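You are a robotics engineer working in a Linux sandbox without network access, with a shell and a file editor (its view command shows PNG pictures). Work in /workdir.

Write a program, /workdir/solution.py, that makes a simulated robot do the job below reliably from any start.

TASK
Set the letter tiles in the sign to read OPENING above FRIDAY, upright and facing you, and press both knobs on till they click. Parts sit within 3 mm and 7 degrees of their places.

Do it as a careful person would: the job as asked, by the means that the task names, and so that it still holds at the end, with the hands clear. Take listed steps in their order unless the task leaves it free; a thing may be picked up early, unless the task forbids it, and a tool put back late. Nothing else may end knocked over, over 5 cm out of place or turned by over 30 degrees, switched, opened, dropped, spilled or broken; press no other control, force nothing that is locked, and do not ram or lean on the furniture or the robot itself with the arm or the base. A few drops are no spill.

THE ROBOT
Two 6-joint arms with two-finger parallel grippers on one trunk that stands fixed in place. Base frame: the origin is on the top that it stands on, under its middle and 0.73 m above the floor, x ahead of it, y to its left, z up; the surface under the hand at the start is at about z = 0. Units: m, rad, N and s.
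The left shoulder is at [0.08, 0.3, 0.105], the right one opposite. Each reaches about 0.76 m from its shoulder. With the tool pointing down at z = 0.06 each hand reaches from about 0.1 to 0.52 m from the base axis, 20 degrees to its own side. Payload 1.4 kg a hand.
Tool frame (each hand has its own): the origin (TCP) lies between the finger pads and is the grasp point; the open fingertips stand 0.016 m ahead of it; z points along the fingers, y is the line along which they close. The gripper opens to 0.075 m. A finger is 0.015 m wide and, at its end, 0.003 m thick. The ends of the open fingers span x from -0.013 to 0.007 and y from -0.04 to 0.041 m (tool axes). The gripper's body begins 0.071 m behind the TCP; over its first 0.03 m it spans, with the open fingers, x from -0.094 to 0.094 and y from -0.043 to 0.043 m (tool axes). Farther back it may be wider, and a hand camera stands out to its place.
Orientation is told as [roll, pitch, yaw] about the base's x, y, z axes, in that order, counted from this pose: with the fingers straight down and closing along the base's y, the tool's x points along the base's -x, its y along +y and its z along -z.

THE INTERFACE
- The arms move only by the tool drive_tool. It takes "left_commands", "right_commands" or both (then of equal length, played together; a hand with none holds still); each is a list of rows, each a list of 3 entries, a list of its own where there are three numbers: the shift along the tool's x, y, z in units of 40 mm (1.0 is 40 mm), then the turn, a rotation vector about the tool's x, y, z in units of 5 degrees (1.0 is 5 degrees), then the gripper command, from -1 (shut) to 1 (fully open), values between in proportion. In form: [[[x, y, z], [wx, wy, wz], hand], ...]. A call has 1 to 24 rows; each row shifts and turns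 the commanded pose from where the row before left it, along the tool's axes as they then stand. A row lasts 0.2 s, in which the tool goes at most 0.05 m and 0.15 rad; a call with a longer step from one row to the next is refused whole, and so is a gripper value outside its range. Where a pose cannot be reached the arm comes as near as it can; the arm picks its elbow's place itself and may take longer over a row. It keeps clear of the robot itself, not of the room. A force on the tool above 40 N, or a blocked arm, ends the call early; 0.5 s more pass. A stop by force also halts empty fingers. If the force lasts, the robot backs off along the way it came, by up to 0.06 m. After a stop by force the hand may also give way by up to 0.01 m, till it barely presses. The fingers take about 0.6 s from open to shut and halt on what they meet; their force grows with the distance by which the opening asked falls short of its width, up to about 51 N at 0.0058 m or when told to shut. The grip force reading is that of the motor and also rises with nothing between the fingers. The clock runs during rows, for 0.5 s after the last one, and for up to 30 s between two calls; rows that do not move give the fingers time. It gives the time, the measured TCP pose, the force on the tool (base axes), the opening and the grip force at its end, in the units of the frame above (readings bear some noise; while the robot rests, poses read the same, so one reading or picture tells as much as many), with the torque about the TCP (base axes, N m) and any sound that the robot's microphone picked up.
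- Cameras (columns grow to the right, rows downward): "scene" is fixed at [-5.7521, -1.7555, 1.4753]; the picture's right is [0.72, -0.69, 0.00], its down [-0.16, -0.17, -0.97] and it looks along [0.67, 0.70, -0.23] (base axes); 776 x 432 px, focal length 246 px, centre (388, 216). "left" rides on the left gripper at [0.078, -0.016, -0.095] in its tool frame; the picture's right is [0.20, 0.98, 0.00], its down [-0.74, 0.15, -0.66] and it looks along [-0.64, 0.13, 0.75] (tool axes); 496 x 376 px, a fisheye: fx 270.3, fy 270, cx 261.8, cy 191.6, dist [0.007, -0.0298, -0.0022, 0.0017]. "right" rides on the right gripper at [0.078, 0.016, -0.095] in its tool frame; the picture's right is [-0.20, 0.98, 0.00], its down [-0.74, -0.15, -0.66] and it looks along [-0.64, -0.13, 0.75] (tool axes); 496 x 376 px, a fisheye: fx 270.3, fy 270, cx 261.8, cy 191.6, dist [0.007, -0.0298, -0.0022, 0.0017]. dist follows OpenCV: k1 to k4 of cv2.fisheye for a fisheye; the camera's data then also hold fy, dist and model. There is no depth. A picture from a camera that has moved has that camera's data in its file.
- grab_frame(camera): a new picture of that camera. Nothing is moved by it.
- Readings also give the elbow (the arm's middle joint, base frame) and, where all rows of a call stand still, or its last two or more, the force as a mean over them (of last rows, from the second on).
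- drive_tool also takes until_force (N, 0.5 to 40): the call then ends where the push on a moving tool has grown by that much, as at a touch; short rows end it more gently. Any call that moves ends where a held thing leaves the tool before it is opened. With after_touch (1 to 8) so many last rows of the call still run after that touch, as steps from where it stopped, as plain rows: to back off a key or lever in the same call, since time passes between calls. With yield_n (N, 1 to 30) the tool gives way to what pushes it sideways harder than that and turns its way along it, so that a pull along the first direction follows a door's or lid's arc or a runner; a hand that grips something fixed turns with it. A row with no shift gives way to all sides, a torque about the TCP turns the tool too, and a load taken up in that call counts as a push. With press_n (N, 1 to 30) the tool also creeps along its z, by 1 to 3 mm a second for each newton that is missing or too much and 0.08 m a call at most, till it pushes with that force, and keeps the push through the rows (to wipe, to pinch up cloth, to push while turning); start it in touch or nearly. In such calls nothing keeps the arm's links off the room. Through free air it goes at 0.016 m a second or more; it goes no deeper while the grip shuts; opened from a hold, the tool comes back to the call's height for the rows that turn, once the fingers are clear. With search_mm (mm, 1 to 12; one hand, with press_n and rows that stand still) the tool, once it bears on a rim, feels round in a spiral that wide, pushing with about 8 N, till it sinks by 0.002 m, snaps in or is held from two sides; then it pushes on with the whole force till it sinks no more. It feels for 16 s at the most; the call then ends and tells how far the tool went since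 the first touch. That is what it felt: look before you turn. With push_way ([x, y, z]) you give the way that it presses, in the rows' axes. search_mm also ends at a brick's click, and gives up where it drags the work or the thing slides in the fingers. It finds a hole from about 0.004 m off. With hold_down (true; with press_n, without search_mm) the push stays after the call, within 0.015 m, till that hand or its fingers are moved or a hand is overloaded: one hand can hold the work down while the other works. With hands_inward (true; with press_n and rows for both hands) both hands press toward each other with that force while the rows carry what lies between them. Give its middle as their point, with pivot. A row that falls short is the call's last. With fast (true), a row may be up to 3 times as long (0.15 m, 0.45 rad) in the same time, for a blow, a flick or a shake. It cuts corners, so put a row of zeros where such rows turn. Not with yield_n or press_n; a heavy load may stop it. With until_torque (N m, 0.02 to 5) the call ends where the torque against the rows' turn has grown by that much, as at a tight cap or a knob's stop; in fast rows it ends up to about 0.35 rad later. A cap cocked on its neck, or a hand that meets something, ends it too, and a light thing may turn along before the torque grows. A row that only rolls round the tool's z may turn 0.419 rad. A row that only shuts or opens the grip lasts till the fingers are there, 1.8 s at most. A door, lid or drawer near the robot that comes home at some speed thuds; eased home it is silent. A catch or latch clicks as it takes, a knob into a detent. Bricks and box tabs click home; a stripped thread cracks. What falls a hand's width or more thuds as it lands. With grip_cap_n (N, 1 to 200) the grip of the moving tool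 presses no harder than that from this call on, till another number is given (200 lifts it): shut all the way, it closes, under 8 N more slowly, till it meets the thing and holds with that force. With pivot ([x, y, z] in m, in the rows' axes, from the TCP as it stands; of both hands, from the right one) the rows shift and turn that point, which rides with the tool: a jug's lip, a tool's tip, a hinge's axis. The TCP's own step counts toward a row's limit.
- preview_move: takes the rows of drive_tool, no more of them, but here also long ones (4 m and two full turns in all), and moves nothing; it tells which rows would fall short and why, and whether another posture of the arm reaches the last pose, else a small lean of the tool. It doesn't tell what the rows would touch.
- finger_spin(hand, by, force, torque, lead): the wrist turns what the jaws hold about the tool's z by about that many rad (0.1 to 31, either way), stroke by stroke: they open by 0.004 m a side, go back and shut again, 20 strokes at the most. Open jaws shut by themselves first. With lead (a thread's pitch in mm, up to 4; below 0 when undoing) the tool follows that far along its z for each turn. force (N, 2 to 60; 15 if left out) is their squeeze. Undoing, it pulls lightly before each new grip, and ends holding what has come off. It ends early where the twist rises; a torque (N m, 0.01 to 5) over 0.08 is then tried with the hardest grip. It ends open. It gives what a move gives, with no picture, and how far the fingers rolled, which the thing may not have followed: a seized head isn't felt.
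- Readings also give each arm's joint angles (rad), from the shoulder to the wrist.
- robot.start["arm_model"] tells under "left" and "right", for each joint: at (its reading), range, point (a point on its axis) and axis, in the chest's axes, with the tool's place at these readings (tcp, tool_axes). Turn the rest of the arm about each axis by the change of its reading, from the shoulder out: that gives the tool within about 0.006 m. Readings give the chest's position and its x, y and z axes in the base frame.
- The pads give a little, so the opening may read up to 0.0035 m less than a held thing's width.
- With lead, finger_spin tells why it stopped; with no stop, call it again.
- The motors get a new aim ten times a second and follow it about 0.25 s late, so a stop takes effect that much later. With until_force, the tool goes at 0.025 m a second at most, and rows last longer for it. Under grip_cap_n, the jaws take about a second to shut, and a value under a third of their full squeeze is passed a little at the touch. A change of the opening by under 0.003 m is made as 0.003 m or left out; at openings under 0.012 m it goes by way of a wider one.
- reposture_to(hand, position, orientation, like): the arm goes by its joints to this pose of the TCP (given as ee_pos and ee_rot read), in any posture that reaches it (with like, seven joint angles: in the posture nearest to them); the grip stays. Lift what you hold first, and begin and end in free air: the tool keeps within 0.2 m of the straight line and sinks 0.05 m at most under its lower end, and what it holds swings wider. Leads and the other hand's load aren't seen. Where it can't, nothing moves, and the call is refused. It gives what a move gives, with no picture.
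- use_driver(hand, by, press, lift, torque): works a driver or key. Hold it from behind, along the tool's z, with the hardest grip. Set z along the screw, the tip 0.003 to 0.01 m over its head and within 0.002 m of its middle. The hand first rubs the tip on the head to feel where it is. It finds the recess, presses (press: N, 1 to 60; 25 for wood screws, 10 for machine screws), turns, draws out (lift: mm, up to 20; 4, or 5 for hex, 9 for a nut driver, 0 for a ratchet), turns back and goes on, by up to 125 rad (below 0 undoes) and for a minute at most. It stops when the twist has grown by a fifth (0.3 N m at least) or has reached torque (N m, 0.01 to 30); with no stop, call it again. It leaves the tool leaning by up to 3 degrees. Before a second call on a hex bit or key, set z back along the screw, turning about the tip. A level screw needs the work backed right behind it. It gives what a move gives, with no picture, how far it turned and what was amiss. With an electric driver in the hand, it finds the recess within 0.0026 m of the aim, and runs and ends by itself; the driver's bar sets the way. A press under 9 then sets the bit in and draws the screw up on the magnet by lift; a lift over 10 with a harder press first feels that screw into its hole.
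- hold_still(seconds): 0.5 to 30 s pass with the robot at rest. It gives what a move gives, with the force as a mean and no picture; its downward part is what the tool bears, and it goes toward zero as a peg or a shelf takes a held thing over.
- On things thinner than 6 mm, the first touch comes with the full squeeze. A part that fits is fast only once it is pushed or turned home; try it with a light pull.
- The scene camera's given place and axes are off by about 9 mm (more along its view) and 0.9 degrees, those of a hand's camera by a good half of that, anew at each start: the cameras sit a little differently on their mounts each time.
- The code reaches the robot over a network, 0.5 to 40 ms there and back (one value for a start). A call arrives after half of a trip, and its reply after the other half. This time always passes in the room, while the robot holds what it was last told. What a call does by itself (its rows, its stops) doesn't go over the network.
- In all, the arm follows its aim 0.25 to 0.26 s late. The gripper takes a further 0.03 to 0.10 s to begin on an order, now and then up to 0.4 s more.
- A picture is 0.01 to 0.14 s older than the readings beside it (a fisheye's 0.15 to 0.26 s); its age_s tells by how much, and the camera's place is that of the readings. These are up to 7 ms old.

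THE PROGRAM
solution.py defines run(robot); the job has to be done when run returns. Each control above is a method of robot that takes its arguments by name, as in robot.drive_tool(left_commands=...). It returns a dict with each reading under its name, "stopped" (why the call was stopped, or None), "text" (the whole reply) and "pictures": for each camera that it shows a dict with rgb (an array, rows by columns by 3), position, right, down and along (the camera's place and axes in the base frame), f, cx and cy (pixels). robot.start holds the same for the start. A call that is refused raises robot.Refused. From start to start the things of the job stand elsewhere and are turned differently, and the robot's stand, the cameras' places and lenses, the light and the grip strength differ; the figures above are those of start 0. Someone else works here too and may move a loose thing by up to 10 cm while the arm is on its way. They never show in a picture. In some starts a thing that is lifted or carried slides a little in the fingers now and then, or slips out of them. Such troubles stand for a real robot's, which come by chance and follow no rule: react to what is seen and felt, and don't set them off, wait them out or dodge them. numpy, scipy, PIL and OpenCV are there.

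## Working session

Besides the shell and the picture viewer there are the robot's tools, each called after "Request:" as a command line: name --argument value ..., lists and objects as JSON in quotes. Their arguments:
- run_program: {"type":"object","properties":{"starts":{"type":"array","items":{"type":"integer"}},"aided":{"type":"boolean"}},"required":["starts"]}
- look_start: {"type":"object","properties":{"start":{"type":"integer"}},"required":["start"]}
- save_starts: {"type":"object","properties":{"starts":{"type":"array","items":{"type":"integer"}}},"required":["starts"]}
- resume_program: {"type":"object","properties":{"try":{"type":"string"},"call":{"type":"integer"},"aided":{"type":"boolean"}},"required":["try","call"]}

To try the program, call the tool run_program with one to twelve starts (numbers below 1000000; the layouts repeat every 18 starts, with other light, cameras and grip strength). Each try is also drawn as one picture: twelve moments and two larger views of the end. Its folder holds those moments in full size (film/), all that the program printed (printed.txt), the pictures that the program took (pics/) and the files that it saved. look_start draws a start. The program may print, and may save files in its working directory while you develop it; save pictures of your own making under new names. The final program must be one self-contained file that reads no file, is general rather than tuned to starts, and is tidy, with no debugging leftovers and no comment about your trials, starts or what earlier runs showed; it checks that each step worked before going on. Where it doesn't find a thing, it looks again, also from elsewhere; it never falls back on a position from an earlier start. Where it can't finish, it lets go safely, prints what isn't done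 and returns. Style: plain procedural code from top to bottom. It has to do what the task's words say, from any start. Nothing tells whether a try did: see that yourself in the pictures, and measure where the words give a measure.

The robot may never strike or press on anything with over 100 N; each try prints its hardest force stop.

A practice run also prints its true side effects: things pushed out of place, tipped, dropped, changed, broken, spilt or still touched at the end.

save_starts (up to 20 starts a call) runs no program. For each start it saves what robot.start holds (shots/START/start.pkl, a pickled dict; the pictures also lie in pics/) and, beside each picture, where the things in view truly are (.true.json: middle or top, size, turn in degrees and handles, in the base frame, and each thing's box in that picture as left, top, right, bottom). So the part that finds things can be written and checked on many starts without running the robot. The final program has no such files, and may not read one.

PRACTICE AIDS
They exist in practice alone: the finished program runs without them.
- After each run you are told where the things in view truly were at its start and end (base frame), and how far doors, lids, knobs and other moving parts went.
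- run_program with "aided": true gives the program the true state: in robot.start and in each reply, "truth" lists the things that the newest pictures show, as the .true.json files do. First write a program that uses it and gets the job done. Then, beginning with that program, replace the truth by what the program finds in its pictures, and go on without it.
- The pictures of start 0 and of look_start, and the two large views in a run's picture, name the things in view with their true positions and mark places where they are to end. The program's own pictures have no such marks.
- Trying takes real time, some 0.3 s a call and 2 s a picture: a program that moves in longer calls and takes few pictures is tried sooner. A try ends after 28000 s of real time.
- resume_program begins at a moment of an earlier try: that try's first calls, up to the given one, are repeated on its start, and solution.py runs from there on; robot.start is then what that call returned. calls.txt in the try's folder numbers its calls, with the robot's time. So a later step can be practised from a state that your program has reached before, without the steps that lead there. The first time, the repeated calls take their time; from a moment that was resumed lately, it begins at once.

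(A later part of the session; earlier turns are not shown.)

```bash
cd /workdir; cat src/p3_vision.py src/p4_filter.py
```

```text
# ---------------------------------------------------------------- pictures

# Pictures are turned by half a turn, so that the fingers hang from the top.
FOCAL, CENTRE, SIZE = np.array([270.3, 270.0]), np.array([233.2, 183.4]), (496, 376)
LENS = (0.007, -0.0298, -0.0022, 0.0017)

# How each material looks beside the gripper's body: share, then mean and spread of
# log(red / green), log(green / blue) and log(green).
LOOKS = [
    (TABLE, 1.5, (-0.16, -0.085, 1.25), (0.025, 0.025, 0.22)), (TABLE, 0.5, (-0.135, -0.06, 0.7), (0.03, 0.035, 0.35)),
    (DARK, 1.0, (-0.01, -0.01, 0.15), (0.03, 0.035, 0.22)), (DARK, 0.5, (0.02, 0.05, -0.1), (0.04, 0.045, 0.3)),
    (BASE, 0.6, (0.14, -0.03, 0.55), (0.05, 0.035, 0.28)), (BASE, 0.4, (0.27, 0.1, -0.1), (0.05, 0.055, 0.3)),
    (BRASS, 0.4, (0.35, 0.8, 0.1), (0.08, 0.16, 0.4)), (BRASS, 0.6, (0.17, 0.56, 0.85), (0.07, 0.12, 0.45)),
    (WOOD, 0.45, (0.25, 0.36, 0.8), (0.035, 0.05, 0.3)), (WOOD, 0.55, (0.17, 0.25, 1.2), (0.035, 0.045, 0.25)),
    (CREAM, 0.7, (0.06, 0.09, 1.35), (0.04, 0.045, 0.28)), (CREAM, 0.4, (-0.01, 0.01, 1.6), (0.03, 0.04, 0.25)),
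    (BROWN, 0.5, (0.39, 0.43, 0.5), (0.055, 0.065, 0.25)),
    (INK, 0.4, (0.6, 0.21, 0.15), (0.14, 0.11, 0.3)), (INK, 0.1, (0.32, 0.15, 0.65), (0.07, 0.06, 0.2)),
]
COLOUR_LOW, COLOUR_STEP, COLOUR_BINS = np.array([-0.6, -0.6, 1.7]), np.array([0.025, 0.035, 0.07]), (90, 75, 58)


def lens(angle):
    square = angle * angle
    return 1 + square * (LENS[0] + square * (LENS[1] + square * (LENS[2] + square * LENS[3])))


def project(points):
    off = np.hypot(points[..., 0], points[..., 1]) + 1e-12
    angle = np.minimum(np.arctan2(off, points[..., 2]), 1.5)
    return CENTRE + FOCAL * points[..., :2] * (angle * lens(angle) / off)[..., None]


def rays_of(pixels):
    flat = (pixels - CENTRE) / FOCAL
    angle = off = norm(flat) + 1e-12
    for _ in range(8):
        angle = off / lens(np.minimum(angle, 1.3))
    return np.concatenate([flat * (np.sin(angle) / off)[..., None], np.cos(angle)[..., None]], -1)


def in_view(pixels, margin=4):
    inside = ((pixels > margin) & (pixels < np.array(SIZE) - 1 - margin)).all(-1)
    return inside & (norm(pixels - CENTRE) < 262)


def sample(image, pixels):
    """The image at an array of pixels (rows, columns, 2); it may have many channels."""
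    at = pixels.astype(np.float32)
    if image.ndim == 3 and image.shape[2] > 4:
        return np.concatenate([sample(image[..., :4], at), sample(image[..., 4:], at)], -1)
    return cv2.remap(image, at[..., 0], at[..., 1], cv2.INTER_LINEAR, borderMode=cv2.BORDER_REPLICATE)


def colour_of(rgb):
    logs = np.log(rgb + 6)
    return np.stack([logs[..., 0] - logs[..., 1], logs[..., 1] - logs[..., 2], logs[..., 1]], -1)


def colour_bin(colour):
    bins = np.clip((colour - COLOUR_LOW) / COLOUR_STEP, 0, np.array(COLOUR_BINS) - 1).astype(int)
    return np.ravel_multi_index(np.moveaxis(bins, -1, 0), COLOUR_BINS)


def make_palette(images):
    """A table from colour to the chance of each material, for one camera's cast and exposure."""
    body = np.median([colour_of(cv2.blur(image[12:44, 180:300].astype(np.float32), (5, 5))) for image in images], (0, 1, 2))
    random = np.random.default_rng(0)
    counts = np.zeros((8, np.prod(COLOUR_BINS)))
    for material, share, mean, deviation in LOOKS:
        noise = random.normal(size=(60000, 3)) / np.sqrt(random.chisquare(7, (60000, 1)) / 7)
        a, b, green = (body + mean + noise * deviation).clip(-3, 8).T
        rgb = (np.exp(np.stack([green + a, green, green - b], -1)) - 6).clip(0, 255)
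        counts[material] += share * np.bincount(colour_bin(colour_of(rgb)), minlength=counts.shape[1])
    counts = counts.reshape(8, *COLOUR_BINS)
    counts = (gaussian_filter(counts, (0, 1, 1, 1)) + 0.02 * gaussian_filter(counts, (0, 4, 4, 4))).reshape(8, -1)
    return Record(body=body, chance=(counts / (counts.sum(0) + 1e-3)).T.astype(np.float32))


def develop(pic):
    """Work out which material each pixel shows."""
    rgb = pic.image.astype(np.float32)
    pic.root = np.sqrt(rgb + 4)
    pic.colour = colour_of(cv2.GaussianBlur(rgb, (0, 0), 0.6))
    pic.chance = W.palette[pic.hand].chance[colour_bin(pic.colour)]


def cast(rays, things):
    """Depth, material and index of what each ray meets first; a thing is (solids, pose in the camera)."""
    depth, material, index = np.full(len(rays), np.inf), np.full(len(rays), TABLE), np.full(len(rays), -1)
    for k, (solids, M) in enumerate(things):
        eye, ways = -M[:3, :3].T @ M[:3, 3], rays @ M[:3, :3]
        for part in solids:
            to_middle = part.middle - eye
            gap = to_middle @ to_middle - part.radius ** 2
            near = np.flatnonzero(ways @ to_middle > math.sqrt(gap)) if gap > 0 else np.arange(len(ways))
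            height = -(part.planes[:, :3] @ eye + part.planes[:, 3])
            front = height < 0
            if not len(near) or not front.any():
                continue
            rate = part.planes[:, :3] @ ways[near].T
            enter = (height[front, None] / np.minimum(rate[front], -1e-9)).max(0)
            leave = (height[~front, None] / np.maximum(rate[~front], 1e-9)).min(0)
            hit = (enter < leave) & (enter < depth[near])
            depth[near[hit]], material[near[hit]], index[near[hit]] = enter[hit], part.material, k
    return depth, material, index


def outline(solids, M, others, spacing=3.0):
    """Points on the visible edges of a thing, with their normals in the picture and the materials on both sides."""
    eye = -M[:3, :3].T @ M[:3, 3]
    ends = np.concatenate([part.points[part.edges] for part in solids])
    normals = np.concatenate([part.normals for part in solids])
    facing = np.einsum("ejk,ek->ej", normals, eye - ends[:, 0]) > 0
    sharp = np.einsum("ek,ek->e", normals[:, 0], normals[:, 1]) < 0.6
    ends = ends[(facing[:, 0] != facing[:, 1]) | (facing[:, 0] & sharp)]
    along = ends[:, 1] - ends[:, 0]
    count = np.ceil(norm(along) * FOCAL[0] / norm(ends.mean(1) - eye) / spacing).astype(int).clip(1, 150)
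    edge = np.repeat(np.arange(len(count)), count)
    share = (np.arange(len(edge)) - np.repeat(np.cumsum(count) - count, count) + 0.5) / count[edge]
    points = ends[edge, 0] + along[edge] * share[:, None]
    pixels, distance = project(carry(M, points)), norm(points - eye)
    tangent = project(carry(M, points + 1e-4 * unit(along)[edge])) - pixels
    keep = in_view(pixels) & (norm(tangent) * distance > 2e-5 * FOCAL[0])
    points, pixels, distance, across = points[keep], pixels[keep], distance[keep], unit(tangent[keep, ::-1] * (-1, 1))
    rays = rays_of(np.concatenate([pixels - 1.2 * across, pixels, pixels + 1.2 * across]))
    depth, material, index = (v.reshape(3, -1) for v in cast(rays, [(solids, M)] + others))
    keep = (depth[1] > distance - 0.7 * MM) & (index == 0).any(0) & ~((index > 0) & (depth < distance - 4 * MM)).any(0)
    return Record(points=points[keep], across=across[keep], before=material[0, keep], after=material[2, keep])


def contrast(pic, edges, line):
    chance, each = sample(pic.chance, line), np.arange(len(line))
    return (chance[each, :, edges.after] - chance[each, :, edges.before]) * in_view(line, 0)


def match(pic, edges, pixels, reach):
    """For each edge point: how far along its normal the picture shows that edge, and how clearly."""
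    step = max(0.5, reach / 5)
    steps = np.arange(-round(2.5 * reach / step) - 6, round(2.5 * reach / step) + 7) * step
    line = pixels[:, None] + edges.across[:, None] * steps[None, :, None]
    taps = np.arange(-6, 7)
    kernel = taps * np.exp(-(taps * step / max(1.5, reach / 2)) ** 2 / 2)
    score = correlate1d(contrast(pic, edges, line), kernel / kernel[7:].sum(), axis=1).clip(0, None) / 2
    if reach <= 1.5:
        slope = norm(correlate1d(sample(pic.root, line), [-0.5, -1, -1, 0, 1, 1, 0.5], axis=1)) / 5
        score = slope / (slope + 1) * (0.3 + score)
    score, steps, each = score[:, 6:-6], steps[6:-6], np.arange(len(pixels))
    best = np.argmax(score * np.exp(-(steps / (1.5 * reach)) ** 2 / 2), 1).clip(1, len(steps) - 2)
    for _ in range(2):
        best = (best + np.argmax([score[each, best + k] + 1e-9 * (k == 0) for k in (-1, 0, 1)], 0) - 1).clip(1, len(steps) - 2)
    left, peak, right = (score[each, best + k] for k in (-1, 0, 1))
    between = ((right - left) / (2 * (2 * peak - left - right) + 1e-6)).clip(-0.5, 0.5)
    return steps[best] + step * between, peak * ((peak >= left) & (peak >= right))


def fit(pic, solids, M, cov, others=(), reach=12, start=np.zeros(6)):
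    """Move a thing from its expected pose M in the camera, within cov, till its edges lie on the picture's.

    The result tells the pose, the share of edges that were found (good) and their number (count).
    """
    change, nudges = start, [exp6(1e-5 * axis) for axis in np.eye(6)]
    for width in [r for r in (24, 16, 12, 8, 5, 3, 2, 1.5, 1) if r <= max(reach, 2)]:
        edges = outline(solids, M @ exp6(change), list(others), 3 if width < 8 else 6)
        if len(edges.points) < 10:
            return Record(M=M, change=start, good=0.0, count=0, support=0.0, strain=0.0)
        for _ in range(2):
            now = M @ exp6(change)
            pixels = project(carry(now, edges.points))
            offset, clear = match(pic, edges, pixels, width)
            J = np.stack([((project(carry(now @ nudge, edges.points)) - pixels) * edges.across).sum(1)
                          for nudge in nudges], 1) / 1e-5
            offset = offset + J @ change
            for _ in range(4):
                weight = (clear / width) ** 2 / (1 + ((offset - J @ change) / (0.7 * width)) ** 2) ** 2
                weight /= max(0.5, (clear ** 2).sum() / 60)
                info = J.T @ (J * weight[:, None])
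                pull = np.linalg.solve(np.eye(6) + info @ cov, J.T @ (weight * offset))
                change = cov @ pull
    M = M @ exp6(change)
    line = project(carry(M, edges.points))[:, None] + edges.across[:, None] * np.array([-2.0, 2.0])[:, None]
    found = (np.diff(contrast(pic, edges, line))[:, 0] > 0.5)[edges.before != edges.after]
    return Record(M=M, change=change, pull=pull, info=info, strain=float(pull @ change),
                  support=float(np.mean(clear / (1 + (offset - J @ change) ** 2))),
                  good=float(found.mean()) if len(found) else 0.0, count=len(found))


# ---------------------------------------------------------------- where arms and fixtures truly are

# For each arm: offsets of the joints, their sag and their play, the foot's pose, the hand's pose on the wrist,
# and a rest that changes from posture to posture.
OFFSET, SAG, PLAY, FOOT, FLANGE, REST = (slice(6 * k, 6 * k + 6) for k in range(6))
ARM_SPREAD = np.r_[[1.2 * DEG] + [2 * DEG] * 5, np.array([0, 1, 1, 3, 3, 0]) * DEG, [0.15 * DEG] * 6,
                   [0.6 * DEG] * 3, [8 * MM] * 3, [1 * DEG] * 3, [2 * MM] * 3, [0.4 * DEG] * 3, [1.8 * MM] * 3]
USUAL_PLAY = np.array([0.3, 0, 0, 0.1, 0.2, 0.2]) * DEG
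FRICTION = np.array([0.5, 1.05, 1.05, 0.85, 0.7, 0.75]) * DEG
ARM_AT = {"left": 0, "right": 36}
FIXTURE_AT = {name: slice(72 + 3 * k, 75 + 3 * k) for k, name in enumerate(FIXTURES)}


def reset_filter():
    W.state = np.zeros(72 + 3 * len(FIXTURES))
    W.cov = np.diag(np.r_[ARM_SPREAD, ARM_SPREAD, np.zeros(3 * len(FIXTURES))] ** 2)
    W.posture = {hand: np.zeros(6) for hand in SIDE}


def arm_state(hand, state=None):
    return (W.state if state is None else state)[ARM_AT[hand]:ARM_AT[hand] + 36]


def joint_error(hand, q, lag, errors):
    """True less read joint angles; lag is the command's lead over the reading."""
    joints, tool = chain(hand, q)
    arms = carry(tool, (-0.04, 0, -0.09)) - np.array(joints)
    outward = rz(-SIDE[hand] * q[0])
    levers = np.r_[0, arms[:3] @ outward[:, 0], arms[3] @ outward[:, 1] * SIDE[hand], 0]
    return errors[OFFSET] + errors[SAG] * levers * 4 - (USUAL_PLAY + errors[PLAY]) * np.clip(lag / FRICTION, -1, 1)


def true_pose(hand, q, lag=np.zeros(6), state=None):
    errors = arm_state(hand, state)
    tool = forward(hand, q + joint_error(hand, q, lag, errors))
    return exp6(errors[FOOT]) @ tool @ exp6(errors[FLANGE] + errors[REST])


def joints_for(hand, T):
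    """The readings at which the tool truly has pose T; None where it is out of reach."""
    errors = arm_state(hand)
    q = inverse(hand, inv(exp6(errors[FOOT])) @ T @ inv(exp6(errors[FLANGE] + errors[REST])))
    return None if q is None else q - joint_error(hand, q - errors[OFFSET], np.zeros(6), errors)


def fixture_pose(name, state=None):
    x, y, yaw = (W.state if state is None else state)[FIXTURE_AT[name]]
    return frame(rz(yaw), (x, y, 0))


def camera_pose(pic, state=None):
    return true_pose(pic.hand, pic.q, pic.lag, state) @ W.mount[pic.hand]


def age_rest(pic):
    """The unexplained rest of an arm's error is forgotten as the arm moves."""
    keep = 0.8 * math.exp(-norm(pic.q - W.posture[pic.hand]) / (25 * DEG))
    W.posture[pic.hand] = pic.q
    rest = ARM_AT[pic.hand] + np.arange(36)[REST]
    W.state[rest] *= keep
    W.cov[rest] *= keep
    W.cov[:, rest] *= keep
    W.cov[rest, rest] += (1 - keep ** 2) * ARM_SPREAD[REST] ** 2


def place_fixture(name, place, doubt):
    """Start afresh with a fixture's x, y and yaw."""
    at = FIXTURE_AT[name]
    W.state[at], W.cov[at], W.cov[:, at] = place, 0, 0
    W.cov[at, at] = np.diag([doubt, doubt, doubt / 0.2]) ** 2
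    W.found.add(name)


def sensitivity(pic, pose_of):
    """A thing's expected pose in the camera, and how that changes with the filter's state."""
    M = inv(camera_pose(pic)) @ pose_of(W.state)
    J = np.zeros((6, len(W.state)))
    for k in np.r_[ARM_AT[pic.hand]:ARM_AT[pic.hand] + 36, 72:len(W.state)]:
        state = W.state.copy()
        state[k] += 1e-5
        J[:, k] = log6(inv(camera_pose(pic, state) @ M) @ pose_of(state)) / 1e-5
    return M, J


def reach_for(solids, M, cov):
    """How many pixels a thing's edges may be off."""
    ends = np.concatenate([part.points for part in solids])
    pixels = project(carry(M, ends))
    ends, pixels = ends[in_view(pixels, -60)], pixels[in_view(pixels, -60)]
    if not len(ends):
        return 0
    values, vectors = np.linalg.eigh(cov)
    moves = [norm(project(carry(M @ exp6(v), ends)) - pixels) for v in (vectors * np.sqrt(values.clip(0, None))).T]
    return 2 + 1.3 * np.median(norm(np.transpose(moves)))


def scenery(pic, without=()):
    """All known things as (solids, pose in the camera), but for those named."""
    view = inv(camera_pose(pic))
    things = [(pic.gripper, inv(W.mount[pic.hand]))]
    things += [(FIXTURES[name], view @ fixture_pose(name)) for name in sorted(W.found) if name not in without]
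    for part in W.parts:
        if not any(part is other for other in without) and part.where in ("seated", "loose", pic.hand):
            things.append((part.shape, inv(W.mount[pic.hand]) @ part.pose if part.where == pic.hand else view @ pose_of(part)))
    return things


def pose_of(part):
    """Where a seated or loose part is."""
    return seat_pose(part.seat) @ part.pose if part.where == "seated" else part.pose


def seat_pose(seat):
    return fixture_pose(seat.fixture) @ shift(*seat.place)


def sight_fixture(pic, name, solids=None, least=0.45):
    """Fit a fixture to the picture and let the filter learn from it. Gives the fit; None where it isn't seen."""
    solids = solids or FIXTURES[name]
    M, J = sensitivity(pic, lambda state: fixture_pose(name, state))
    cov = J @ W.cov @ J.T
    reach = reach_for(solids, M, cov)
    if not reach:
        return None
    seen = fit(pic, solids, M, cov + spread(0.15, 0.5), scenery(pic, [name]), reach)
    if seen.count < 40:
        return None
    seen.agrees = seen.good > least and seen.strain < 40
    if seen.agrees:
        gain = W.cov @ J.T
        W.state = W.state + gain @ seen.pull
        W.cov = W.cov - gain @ np.linalg.solve(np.eye(6) + seen.info @ (cov + spread(0.15, 0.5)), seen.info) @ gain.T
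        W.cov = (W.cov + W.cov.T) / 2
    return seen
```

```bash
cd /workdir; cat src/p5_find.py src/p6_room.py src/p7_move.py
```

```text
# ---------------------------------------------------------------- finding things

CELL = 10 * MM
GRID_X, GRID_Y = np.arange(-0.05, 0.85, CELL), np.arange(-0.95, 0.95, CELL)
LEVELS = np.array([0, 12, 30, 50, 70, 95, 130, 170, 210, 250]) * MM
GRID = np.stack(np.meshgrid(LEVELS, GRID_X, GRID_Y, indexing="ij"), -1)[..., [1, 2, 0]]
PIXELS = np.stack(np.meshgrid(np.arange(0.0, SIZE[0]), np.arange(0.0, SIZE[1])), -1)
RAYS = rays_of(PIXELS)
ALIKE = np.eye(8, dtype=np.float32)
ALIKE[[BASE, BASE, CREAM, BROWN], [INK, BROWN, INK, INK]] = 0.6


def calibrate_mount(hand, pics):
    """Where the camera truly sits on the gripper, from the outline of the fingers."""
    side = SIDE[hand]
    axes = np.array([[-side * 0.2025, 0.739, -0.643], [-0.9792, -side * 0.153, side * 0.133], [0, 0.656, 0.754]])
    given = frame(rot(rotvec(axes)), (0.078, -side * 0.016, -0.095))
    lever = np.stack([log6(given @ exp6(1e-5 * axis) @ inv(given)) / 1e-5 for axis in np.eye(6)], 1)
    M, cov = inv(given), lever @ spread(0.5, np.array([4, 4, 10])) @ lever.T
    for wide in (True, False):
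        group = [pic for pic in pics if pic.hand == hand and (pic.opening > 0.05) == wide]
        group = sorted(group, key=lambda pic: -pic.chance[70:250, 80:400, TABLE].mean())[:3]
        mean = Record(chance=np.mean([pic.chance for pic in group], 0), root=np.mean([pic.root for pic in group], 0))
        fingers = finger_shapes(np.mean([pic.opening for pic in group]))
        trials = [fit(mean, fingers, M, cov, reach=16 if wide else 5, start=lever[:, 5] * along)
                  for along in ((0, -0.015, 0.015) if wide else (0,))]
        best = max(trials, key=lambda seen: seen.good)
        M, cov = best.M, np.linalg.inv(np.linalg.inv(cov) + best.info)
    W.mount[hand] = inv(M)
    return best.good


def mask_of(things, grow):
    """The pixels that these things cover, grown by some pixels."""
    covered = cast(RAYS[1::3, 1::3].reshape(-1, 3), things)[2].reshape(RAYS[1::3, 1::3].shape[:2]) >= 0
    covered = cv2.resize(covered.astype(np.uint8), SIZE, interpolation=cv2.INTER_NEAREST)
    return cv2.dilate(covered, cv2.getStructuringElement(cv2.MORPH_ELLIPSE, (2 * grow + 1,) * 2)) > 0


def vote_volume(pics):
    """For each material and each cell over the table: how well the pictures agree that it is there."""
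    total, views = np.zeros(GRID.shape[:3] + (8,), np.float32), np.zeros(GRID.shape[:3], np.float32)
    for pic in pics:
        points = carry(inv(camera_pose(pic)), GRID).reshape(-1, len(GRID_Y), 3)
        pixels = project(points)
        free = np.float32(~mask_of(scenery(pic)[:1], 5) & in_view(PIXELS))
        weight = (sample(free, pixels) * in_view(pixels) * np.minimum(1, (0.4 / norm(points)) ** 3)).reshape(views.shape)
        total += sample(cv2.blur(pic.chance, (5, 5)), pixels).reshape(total.shape) * weight[..., None]
        views += weight
    share = total @ ALIKE.T / (views[..., None] + 1e-6)
    return np.moveaxis((share - 0.4) * (views / (views + 0.1))[..., None], -1, 0)


def likely_places(volume, solids, count):
    """The x, y and yaw at which a thing best explains the volume."""
    ends = np.concatenate([part.points for part in solids])
    eye = np.array([-0.25, 0, 0.35])
    shadow = eye[:2] + (ends[:, :2] - eye[:2]) * (eye[2] / (eye[2] - np.minimum(ends[:, 2:], 0.15)))
    low, high = shadow.min(0) - 0.04, shadow.max(0) + (0, 0.04)
    rays = unit(np.array([(x, y, 0) for x in np.linspace(low[0], high[0], 24) for y in np.linspace(low[1], high[1], 28)]) - eye)
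    depth, material, index = cast(rays, [(solids, shift(*-eye))])
    points = eye + rays * np.minimum(depth, -eye[2] / rays[:, 2])[:, None]
    around = (points[:, 0] < 0) & (np.abs(points[:, 1]) < ends[:, 1].max() + 0.04)
    points, material = points[(index == 0) | around], material[(index == 0) | around]
    weights = 1 / np.sqrt(np.bincount(material)[material])
    levels = np.abs(points[:, 2:] - LEVELS).argmin(1)
    padded, yaws = np.pad(volume, ((0, 0), (0, 0), (45, 45), (45, 45))), np.arange(-50, 51, 5) * DEG
    score = np.zeros((len(yaws), len(GRID_X), len(GRID_Y)), np.float32)
    for k, yaw in enumerate(yaws):
        cells = np.round(points @ rz(yaw).T / CELL).astype(int) + 45
        for (i, j, _), level, kind, weight in zip(cells, levels, material, weights / weights.sum()):
            score[k] += weight * padded[kind, level, i:i + len(GRID_X), j:j + len(GRID_Y)]
    peaks = np.argwhere((score == maximum_filter(score, (7, 7, 7))) & (score > 0.02))
    peaks = sorted(peaks, key=lambda at: -score[tuple(at)])[:count]
    return [np.array([GRID_X[i], GRID_Y[j], yaws[k]]) for k, i, j in peaks]


def with_tiles(name):
    """A fixture's shape; a holder's with all its slots filled."""
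    slots = sum(HOLDER_ROWS.get(name, []), [])
    return FIXTURES[name] + [solid(part.points / MM + slot, part.material) for slot in slots for part in TILE]


def showing(pics, name):
    """The pictures that show a fixture, the fullest view first."""
    def fullness(pic):
        points = carry(inv(camera_pose(pic)) @ fixture_pose(name), np.concatenate([part.points for part in FIXTURES[name][:2]]))
        return in_view(project(points)).mean() ** 2 / norm(points).mean()
    return sorted((pic for pic in pics if fullness(pic) > 0.3), key=fullness, reverse=True)


def find_fixture(name, pics, volume):
    """Try the likeliest places of a fixture on the pictures, and keep the one that fits them best."""
    solids = with_tiles(name)
    before, best = (W.state.copy(), W.cov.copy()), (0, None, None)
    for place in likely_places(volume, solids, 4):
        W.state, W.cov = before[0].copy(), before[1].copy()
        if any(norm(place[:2] - fixture_pose(other)[:2, 3]) < 0.1 for other in W.found - {name}):
            continue
        place_fixture(name, place, 0.015)
        fits = []
        for pic in showing(pics, name)[:4]:
            age_rest(pic)
            fits.append(sight_fixture(pic, name, solids, 0.3))
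        merit = sum(seen.good * seen.agrees for seen in fits if seen) / max(2, len(fits))
        best = max(best, (merit, W.state, W.cov), key=lambda trial: trial[0])
        if merit > 0.7:
            break
    W.merit[name] = best[0]
    if best[0] > 0.25:
        W.state, W.cov = best[1:]
    else:
        W.state, W.cov = before
        W.found.discard(name)


# ---------------------------------------------------------------- keeping clear

def finger_balls():
    """One finger as balls (x, y, z, radius), its inner face at y = 0."""
    depths = [16, -4.5, -36.3, -57]
    balls = []
    for z in (14.5, 11, 7, 3, -2, -7, -13, -20, -28, -38, -50):
        far, near, inner, outer = (np.interp(-z, np.negative(depths), v) for v in
                                   ([-5.5, -24.3, -55.2, -70], [5.9, 4.1, 5.3, 9], [0, 0.6, 3.2, 1], [2.6, 6.9, 18.3, 31]))
        r = (outer - inner) / 2
        balls += [(x, inner + r, z, r) for x in np.linspace(far + r, near - r, 2 + int((near - far) / max(8, 2 * r)))]
    return np.array(balls) * MM


FINGER_BALLS = finger_balls()
BODY_BALLS = np.array([(x, y, -83, 18) for x in (-78, -55, -32, -10) for y in (-31, -10, 10, 31)]
                      + [(-44, 0, z, 33) for z in (-115, -140)] + [(84, 0, -102, 9), (50, 0, -118, 12)]) * MM
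TILE_BALLS = np.array([(0, y, z, 4.5) for y in (-18.5, -9, 0, 9, 18.5) for z in (3.5, 12, 22, 33, 44, 54, 62.5)]) * MM
KNOB_BALLS = np.array([(0, 0, 0, 12.5), (0, 0, -16, 10.5)]) * MM


def block(T, xs, ys, zs):
    """An obstacle: a box given in millimetres in frame T, as its pose and half sizes."""
    spans = np.array([xs, ys, zs]) * MM
    return T @ shift(*spans.mean(1)), np.ptp(spans, axis=1) / 2


def fixture_blocks(name):
    T = fixture_pose(name)
    if name == "drawing":
        return [block(T @ shift(-0.096, 0, 0) @ frame(ry(34.8 * DEG)), (0, 60), (-212, 212), (0, 323))]
    blocks = [block(T, *np.transpose([part.points.min(0), part.points.max(0)]) / MM) for part in FIXTURES[name][:2]]
    if name == "sign":
        blocks += [block(T, (x - 8.5, x + 8.5), (y - 8.5, y + 8.5), (12, z + 12)) for x, y, z in POSTS]
    for row in SIGN_ROWS if name == "sign" else HOLDER_ROWS.get(name, []):
        x, _, z = row[0]
        wall = SIGN_WALL if name == "sign" else HOLDER_WALL
        blocks.append(block(T, (x - 9.5, x + 9.5), (row[-1][1] - 27, row[0][1] + 27), (z, z + wall)))
    return blocks


def part_block(part, pose):
    return block(pose, *((-4.5, 4.5), (-22, 22), (0, 66)) if part.shape is TILE else ((-11, 11), (-11, 11), (-24, 12)))


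def obstacles(hand, without=(), more=()):
    """All that a hand must not touch: table, fixtures, parts, the robot's own stand and its other arm."""
    blocks = [block(np.eye(4), (-2000, 2000), (-2000, 2000), (-100, 0)),
              block(np.eye(4), (-140, -20), (-60, 60), (0, 700)),
              block(shift(*foot(hand)), (-45, 45), (-45, 45), (0, 160))]
    joints, tool = chain(OTHER[hand], W.q[OTHER[hand]])
    for a, b in zip((foot(OTHER[hand]),) + joints, joints):
        z = unit(b - a)
        x = unit(np.cross((0.01, 1, 0), z))
        blocks.append(block(frame(np.transpose([x, np.cross(z, x), z]), a), (-55, 55), (-55, 55), (-50, norm(b - a) / MM + 50)))
    blocks.append(block(tool, (-105, 110), (-80, 80), (-170, 25)))
    for name in sorted(W.found):
        blocks += fixture_blocks(name)
    blocks += [part_block(part, pose_of(part)) for part in W.parts
               if part.where in ("seated", "loose") and not any(part is other for other in without)]
    poses, halves = (np.array(v) for v in zip(*blocks, *more))
    return Record(middles=poses[:, :3, 3], axes=poses[:, :3, :3], halves=halves)


def hand_balls(hand, opening):
    fingers = [FINGER_BALLS * (1, k, 1, 1) + (0, k * opening / 2, 0, 0) for k in (-1, 1)]
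    return np.concatenate(fingers + [BODY_BALLS, [(0.084, -SIDE[hand] * 0.016, -0.102, 0.021)]])


def part_balls(part, pose):
    balls = TILE_BALLS if part.shape is TILE else KNOB_BALLS
    return np.c_[carry(pose, balls[:, :3]), balls[:, 3]]


def gap(room, T, balls):
    """The least distance from some balls, given in frame T, to the obstacles."""
    points = carry(T, balls[:, :3])
    middle = points.mean(0)
    off = np.abs(np.einsum("mk,mkj->mj", middle - room.middles, room.axes)) - room.halves
    near = norm(off.clip(0, None)) < (norm(points - middle) + balls[:, 3]).max() + 0.04
    if not near.any():
        return 0.04
    off = np.abs((points[None] - room.middles[near, None]) @ room.axes[near]) - room.halves[near, None]
    return min(0.04, (norm(off.clip(0, None)) + off.max(-1).clip(None, 0) - balls[:, 3]).min())


def arm_gap(room, hand, q, balls):
    """The least distance from the arm and all it carries to the obstacles and to its own upper arm."""
    (shoulder, elbow, bend, wrist), tool = chain(hand, q)
    links = np.array([(*point, 0.048) for point in (wrist, bend, (bend + elbow) / 2, elbow)])
    points, way = carry(tool, balls[:, :3]) - shoulder, unit(elbow - shoulder)
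    own = (norm(points - np.outer((points @ way).clip(0, UPPER), way)) - balls[:, 3]).min() - 0.045
    return min(own, gap(room, np.eye(4), links), gap(room, true_pose(hand, q), balls))


def column(hand, T, pivot, axis, heights, slack=3 * DEG):
    """Tool poses straight above T, each leaning about the axis through the pivot as little as the arm's reach asks.

    The list ends where the reach does.
    """
    toward = np.cross(axis, UP) @ (foot(hand) - pivot)
    poses, lean = [], 0.0
    for height in heights:
        while lean < 42 * DEG:
            pose = shift(*(pivot + height * UP)) @ frame(rot(axis * math.copysign(lean, toward))) @ shift(*-pivot) @ T
            if spare(joints_for(hand, pose)) > slack:
                poses.append(pose)
                break
            lean += 2 * DEG
        else:
            break
    return poses


# ---------------------------------------------------------------- moving

SHUT = 0.0
RAISED = np.array([-10, 90, 82, 90]) * DEG  # joints 2 to 5 of an arm that travels


def take_reply(reply):
    W.reply = reply
    for hand in SIDE:
        W.q[hand] = np.delete(reply[hand + "_joint angles"], 2)
        W.opening[hand] = reply[hand + "_opening"]


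def lag_of(hand):
    return W.command[hand] - W.q[hand]


def joints_now(hand):
    """The joint angles beyond their play."""
    return W.q[hand] - (USUAL_PLAY + arm_state(hand)[PLAY]) * np.clip(lag_of(hand) / FRICTION, -1, 1)


def tool_now(hand):
    return true_pose(hand, W.q[hand], lag_of(hand))


def held(hand):
    return next((part for part in W.parts if part.where == hand), None)


def play(commands, **options):
    """Send lists of joint commands, one for each moving hand. Gives why it stopped early, or None."""
    length = max(len(rows) for rows in commands.values())
    for first in range(0, length, 24):
        arguments = {}
        for hand, targets in commands.items():
            rows = []
            for k in range(first, min(first + 24, length)):
                q = targets[min(k, len(targets) - 1)]
                step = log6(inv(forward(hand, W.command[hand])) @ forward(hand, q))
                rows.append([(step[3:] / 0.04).tolist(), (step[:3] / (5 * DEG)).tolist(), W.grip[hand] / 0.0375 - 1])
                W.command[hand] = q
            arguments[hand + "_commands"] = rows
        take_reply(W.robot.drive_tool(**arguments, **options))
        reason = W.reply["stopped"] or next((key for key in W.reply if "out of reach" in key), None)
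        if reason:
            for hand in commands:
                W.command[hand] = W.q[hand].copy()
                W.adrift.add(hand)
            return reason
    return None


def steps_between(hand, a, b, move, turn):
    middle = forward(hand, (a + b) / 2)
    halves = [log6(inv(middle) @ forward(hand, q)) for q in (a, b)]
    return max(1, math.ceil(max(sum(norm(v[3:]) for v in halves) / move, sum(norm(v[:3]) for v in halves) / turn,
                                np.abs(b - a).max() / turn / 1.5)))


def commands_through(hand, goals, pace):
    """Commands that lead each joint by its friction, so that the arm itself passes through the goals."""
    q = joints_now(hand)
    lead, command, commands = W.command[hand] - q, W.command[hand], []
    for k, goal in enumerate(goals):
        goal_is_last = k == len(goals) - 1
        moving = np.abs(goal - q) > 0.07 * DEG
        friction = np.where(goal > q, W.friction[hand][0], -W.friction[hand][1])
        lead = np.where(moving, friction + np.sign(goal - q) * (USUAL_PLAY + arm_state(hand)[PLAY]), lead)
        goal = np.where(moving, goal, q)
        count = steps_between(hand, q, goal, pace, pace * 3.3)
        shares = np.arange(1, count + 1) / count
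        if count > 3:
            shares = np.r_[0.4 / count, shares]
        if goal_is_last:
            shares = np.r_[shares[:-1], 1 - np.array([0.7] if count == 1 else [0.45, 0.12]) / count, 1]
        for share in shares:
            target = np.clip(q + (goal - q) * share + lead, LOWEST + 0.002, HIGHEST - 0.002)
            parts = steps_between(hand, command, target, 0.046, 0.135)
            commands += [command + (target - command) * (j + 1) / parts for j in range(parts)]
            command = target
        q = goal
    return commands


def move(hand, goals, pace=0.014, rest=1):
    """Take the arm through joint goals at so many metres a row, and let it come to rest."""
    before = W.q[hand]
    commands = commands_through(hand, goals, pace)
    reason = play({hand: commands + commands[-1:] * rest})
    part = held(hand)
    if part and W.opening[hand] < 3 * MM:
        lose(part)
        raise Trouble(f"{part.name} slipped out of the {hand} hand")
    if reason:
        raise Trouble(f"the {hand} arm was stopped: {reason}")
    return W.q[hand] - before


def nudge(hand, load, goal, slack, learn=True):
    """Bring a frame that rides with the tool to its goal by as few joints as will do, since each lands a little off."""
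    def error(q):
        return log6(inv(goal) @ true_pose(hand, q, lag) @ load) / slack

    lag, best = lag_of(hand), (math.inf, None)
    now = error(W.q[hand])
    J = np.transpose([(error(W.q[hand] + 1e-4 * axis) - now) / 1e-4 for axis in np.eye(6)])
    for used in itertools.product((0, 1), repeat=6):
        step = np.linalg.lstsq(J * used, -now, rcond=1e-6)[0]
        scatter = norm(J.T) * used * np.where(step * lag > 0, 0.1, 0.17) * DEG
        beyond = max(0, min(spare(W.q[hand]), 1.2 * DEG) - spare(W.q[hand] + step)) / (0.1 * DEG)
        best = min(best, (norm(now + J @ step) ** 2 + norm(scatter) ** 2 + beyond ** 2, step), key=lambda trial: trial[0])
    moved = move(hand, [joints_now(hand) + best[1]], 0.008, 1)
    note("   nudge", best[1] / DEG, moved / DEG, lag_of(hand) / DEG)
    # After a free move the command's lead over the reading is the joint's friction.
    for joint in np.flatnonzero(learn * (np.abs(best[1]) > 0.1 * DEG) * (best[1] * lag_of(hand) > 0)):
        usual = W.friction[hand][int(best[1][joint] < 0)]
        usual[joint] += 0.3 * (np.clip(abs(lag_of(hand)[joint]), 0.4 * FRICTION[joint], 1.7 * FRICTION[joint]) - usual[joint])


def joints_or_trouble(hand, T):
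    q = joints_for(hand, T)
    if spare(q) < -1.5 * DEG:
        raise Trouble(f"the {hand} arm does not reach")
    return q


def follow(hand, poses, pace=0.018, rest=1):
    return move(hand, [joints_or_trouble(hand, T) for T in poses], pace, rest)


def set_grip(hand, opening, rows=3, **options):
    W.grip[hand] = opening
    play({hand: [W.command[hand]] * rows}, **options)


def load_balls(hand):
    """The hand and what it carries, as balls."""
    part = held(hand)
    balls = hand_balls(hand, max(W.grip[hand], W.opening[hand]))
    return np.concatenate([balls, part_balls(part, part.pose)]) if part else balls


def raised(q):
    return np.r_[q[0], RAISED, q[5]]


def route(hand, goal):
    """Joint goals that lead there clear of everything, with more room the farther they are from both ends."""
    room, balls, start = obstacles(hand), load_balls(hand), joints_now(hand)
    ends = [(forward(hand, q)[:3, 3], arm_gap(room, hand, q, balls)) for q in (start, goal)]

    def margin(goals, floor):
        worst = 1.0
        for a, b in zip([start] + goals, goals):
            count = steps_between(hand, a, b, 0.012, 0.1)
            for q in np.linspace(a, b, count + 1)[1:]:
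                need = min([0.02] + [clear + 0.12 * norm(forward(hand, q)[:3, 3] - at) for at, clear in ends])
                worst = min(worst, arm_gap(room, hand, q, balls) - need + 0.002)
                if worst <= floor:
                    return worst
        return worst

    ways = [[goal], [raised((start + goal) / 2), goal], [raised(start), goal], [raised(goal), goal],
            [raised(start), raised(goal), goal]]
    random, best = np.random.default_rng(1), (-1.0, None)
    for attempt in range(160):
        if attempt < len(ways):
            goals = ways[attempt]
        else:
            vias = [q + (raised(q) - q) * random.uniform(0.2, 1) + random.normal(size=6) * 9 * DEG for q in (start, goal)]
            goals = [vias[0], raised(vias[0]), raised(vias[1]), vias[1], goal] if attempt % 2 else vias + [goal]
            if min(spare(q) for q in goals[:-1]) < 2 * DEG:
                continue
        best = max(best, (margin(goals, best[0]), goals), key=lambda trial: trial[0])
        if best[0] >= 0:
            break
    if best[0] < -0.008:
        raise Trouble(f"no clear way for the {hand} arm")
    return best[1]


def resync(hand):
    """After an early stop, make sure that the arm's command is the one that is kept here."""
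    if hand in W.adrift:
        T = forward(hand, W.q[hand])
        R = T[:3, :3] @ DOWN
        angles = [math.atan2(R[2, 1], R[2, 2]), -math.asin(R[2, 0]), math.atan2(R[1, 0], R[0, 0])]
        try:
            reply = W.robot.reposture_to(hand=hand, position=T[:3, 3].tolist(), orientation=angles,
                                         like=np.insert(W.q[hand], 2, 0).tolist())
        except W.robot.Refused:
            return
        W.command[hand] = W.q[hand].copy()
        W.adrift.discard(hand)
        take_reply(reply)


def travel(hand, goal):
    """Go to these joint angles through free air."""
    resync(hand)
    move(hand, route(hand, goal), 0.03 if held(hand) else 0.04, 1)


def withdraw(hand):
    """Rise straight out of whatever the hand is among."""
    resync(hand)
    T = tool_now(hand)
    if T[2, 3] < 0.18:
        across = unit(np.cross(UP, T[:3, 3] - foot(hand)))
        poses = column(hand, T, T[:3, 3], across, [0.015, 0.03, 0.045, 0.06], 0)
        if poses:
            follow(hand, poses)


def park(hand):
    """Take a hand out of the other's way."""
    home = np.r_[-15 * DEG, RAISED, 0]
    if W.q[hand][0] > 0 or np.abs(W.q[hand] - raised(W.q[hand])).max() > 25 * DEG:
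        travel(hand, home)


# ---------------------------------------------------------------- looking

def snap(hand):
    image = W.robot.grab_frame(camera=hand)["pictures"][hand]["rgb"]
    return Record(hand=hand, image=np.ascontiguousarray(image[::-1, ::-1, :3]), q=W.q[hand], lag=lag_of(hand),
                  opening=W.opening[hand], gripper=hand_shape(W.opening[hand]))


def look(hand):
    """Take a picture, and learn from the sign and the holders in it where the hand is."""
    pic = snap(hand)
    develop(pic)
    age_rest(pic)
    if held(hand):
        sight_held(pic, held(hand))
    names = sorted(W.found & {"sign", "left", "right"}, key=lambda name: norm(fixture_pose(name)[:3, 3] - tool_now(hand)[:3, 3]))
    pic.fits = {name: sight_fixture(pic, name) for name in names if norm(fixture_pose(name)[:3, 3] - tool_now(hand)[:3, 3]) < 0.45}
    pic.camera = camera_pose(pic)
    return pic


def sees(pic, name):
    return bool(pic.fits.get(name)) and pic.fits[name].agrees


def about(point, cov):
    """The covariance of a pose that turns about this point and not about its origin."""
    lever = np.eye(6)
    lever[3:, :3] = np.cross(point, np.eye(3)).T
    return lever @ cov @ lever.T


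def sight_held(pic, part):
    """Measure how a part sits in the fingers; it may have slid since it was gripped."""
    M, others = inv(W.mount[pic.hand]) @ part.gripped, scenery(pic, [part])
    grip = carry(inv(part.gripped), (0, 0, 0.011))
    across = np.abs(part.gripped[1, :3])
    shape = TILE + TILE_SHADE if part.shape is TILE and across[0] > 0.9 else part.shape
    turn, move = (0.4 + 0.4 * across, 0.3 + 0.6 * (1 - across)) if part.shape is TILE else (np.full(3, 3.0), 0.4 + 1.2 * (1 - across))
    seen = fit(pic, shape, M, about(grip, spread(turn, move)), others, 3)
    wide = fit(pic, shape, M, about(grip, spread(turn + 6 * across, move + 4 * (1 - across))), others, 12)
    slide = log6(inv(seen.M) @ wide.M)
    pic.held = seen
    pic.note = (seen.support, wide.support, slide[:3] / DEG, slide[3:] / MM)
    if norm(slide[3:]) > 2 * MM and wide.support > seen.support + 0.04:
        seen = wide
        part.gripped = W.mount[pic.hand] @ seen.M
    part.pose = W.mount[pic.hand] @ seen.M


def sight_seated(pic, part, loose=0.0):
    """Measure how a tile stands in its slot."""
    seat = inv(pic.camera) @ seat_pose(part.seat)
    cov = spread(np.array([0.5 + loose, 5, 1.5]), np.array([1, 1.2, 0.6 + loose]))
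    leans = [-8 * DEG, 8 * DEG] if part.seat.fixture != "sign" else []
    facing = frame(rz(math.pi * (part.pose[0, 0] < 0)))
    trials = [fit(pic, TILE, seat @ facing, cov, scenery(pic, [part]), 5, np.array([0, lean, 0, 0, 0, 0])) for lean in [0] + leans]
    seen = max(trials, key=lambda trial: trial.good)
    if seen.good > 0.4:
        part.pose = inv(seat) @ seen.M
    return seen


def view_quality(hand, tool, points, normal, things):
    """How well the camera would show each of some points from this tool pose: 0 where hidden, 1 where well."""
    camera = tool @ W.mount[hand]
    at = carry(inv(camera), points)
    depth = cast(unit(at), [(things[0], inv(W.mount[hand]))] + [(solids, inv(camera) @ T) for solids, T in things[1:]])[0]
    facing = (unit(camera[:3, 3] - points) @ normal).clip(0, None)
    return in_view(project(at), 12) * (depth > norm(at) - 0.008) * np.minimum(1, facing * 0.33 / norm(at))


def world_things(opening, without=()):
    things = [hand_shape(opening)] + [(FIXTURES[name], fixture_pose(name)) for name in sorted(W.found)]
    return things + [(part.shape, pose_of(part)) for part in W.parts
                     if part.where in ("seated", "loose") and not any(part is other for other in without)]


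def best_view(points, normal, known, hands=SIDE, without=()):
    """The hand and joint angles that add most to what is known of these points, and what would be known then."""
    best, things = (0.0, None, None, known), world_things(0.075, without)
    target = np.average(points, 0, 1.01 - known)
    for hand in hands:
        room, balls = obstacles(hand), hand_balls(hand, 0.075)
        radial = math.atan2(*(target - foot(hand))[1::-1])
        for heading in radial + np.arange(-90, 91, 22.5) * DEG:
            for slant, off, distance in [(s * DEG, o * DEG, d) for s in (15, 35, 55) for o in (20, 38) for d in (0.2, 0.26, 0.34)]:
                eye = target - distance * (rz(heading) @ (math.sin(slant), 0, -math.cos(slant)))
                T = tool_pose(eye, heading, slant - off) @ shift(*-W.mount[hand][:3, 3])
                q = joints_for(hand, T)
                if spare(q) > 4 * DEG and arm_gap(room, hand, q, balls) > 0.025:
                    quality = np.maximum(known, view_quality(hand, T, points, normal, things))
                    best = max(best, (np.sum(quality - known), hand, q, quality), key=lambda trial: trial[0])
    return best[1:]


def look_from(hand, q):
    park(OTHER[hand])
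    W.grip[hand] = 0.075
    travel(hand, q)
    return look(hand)
```

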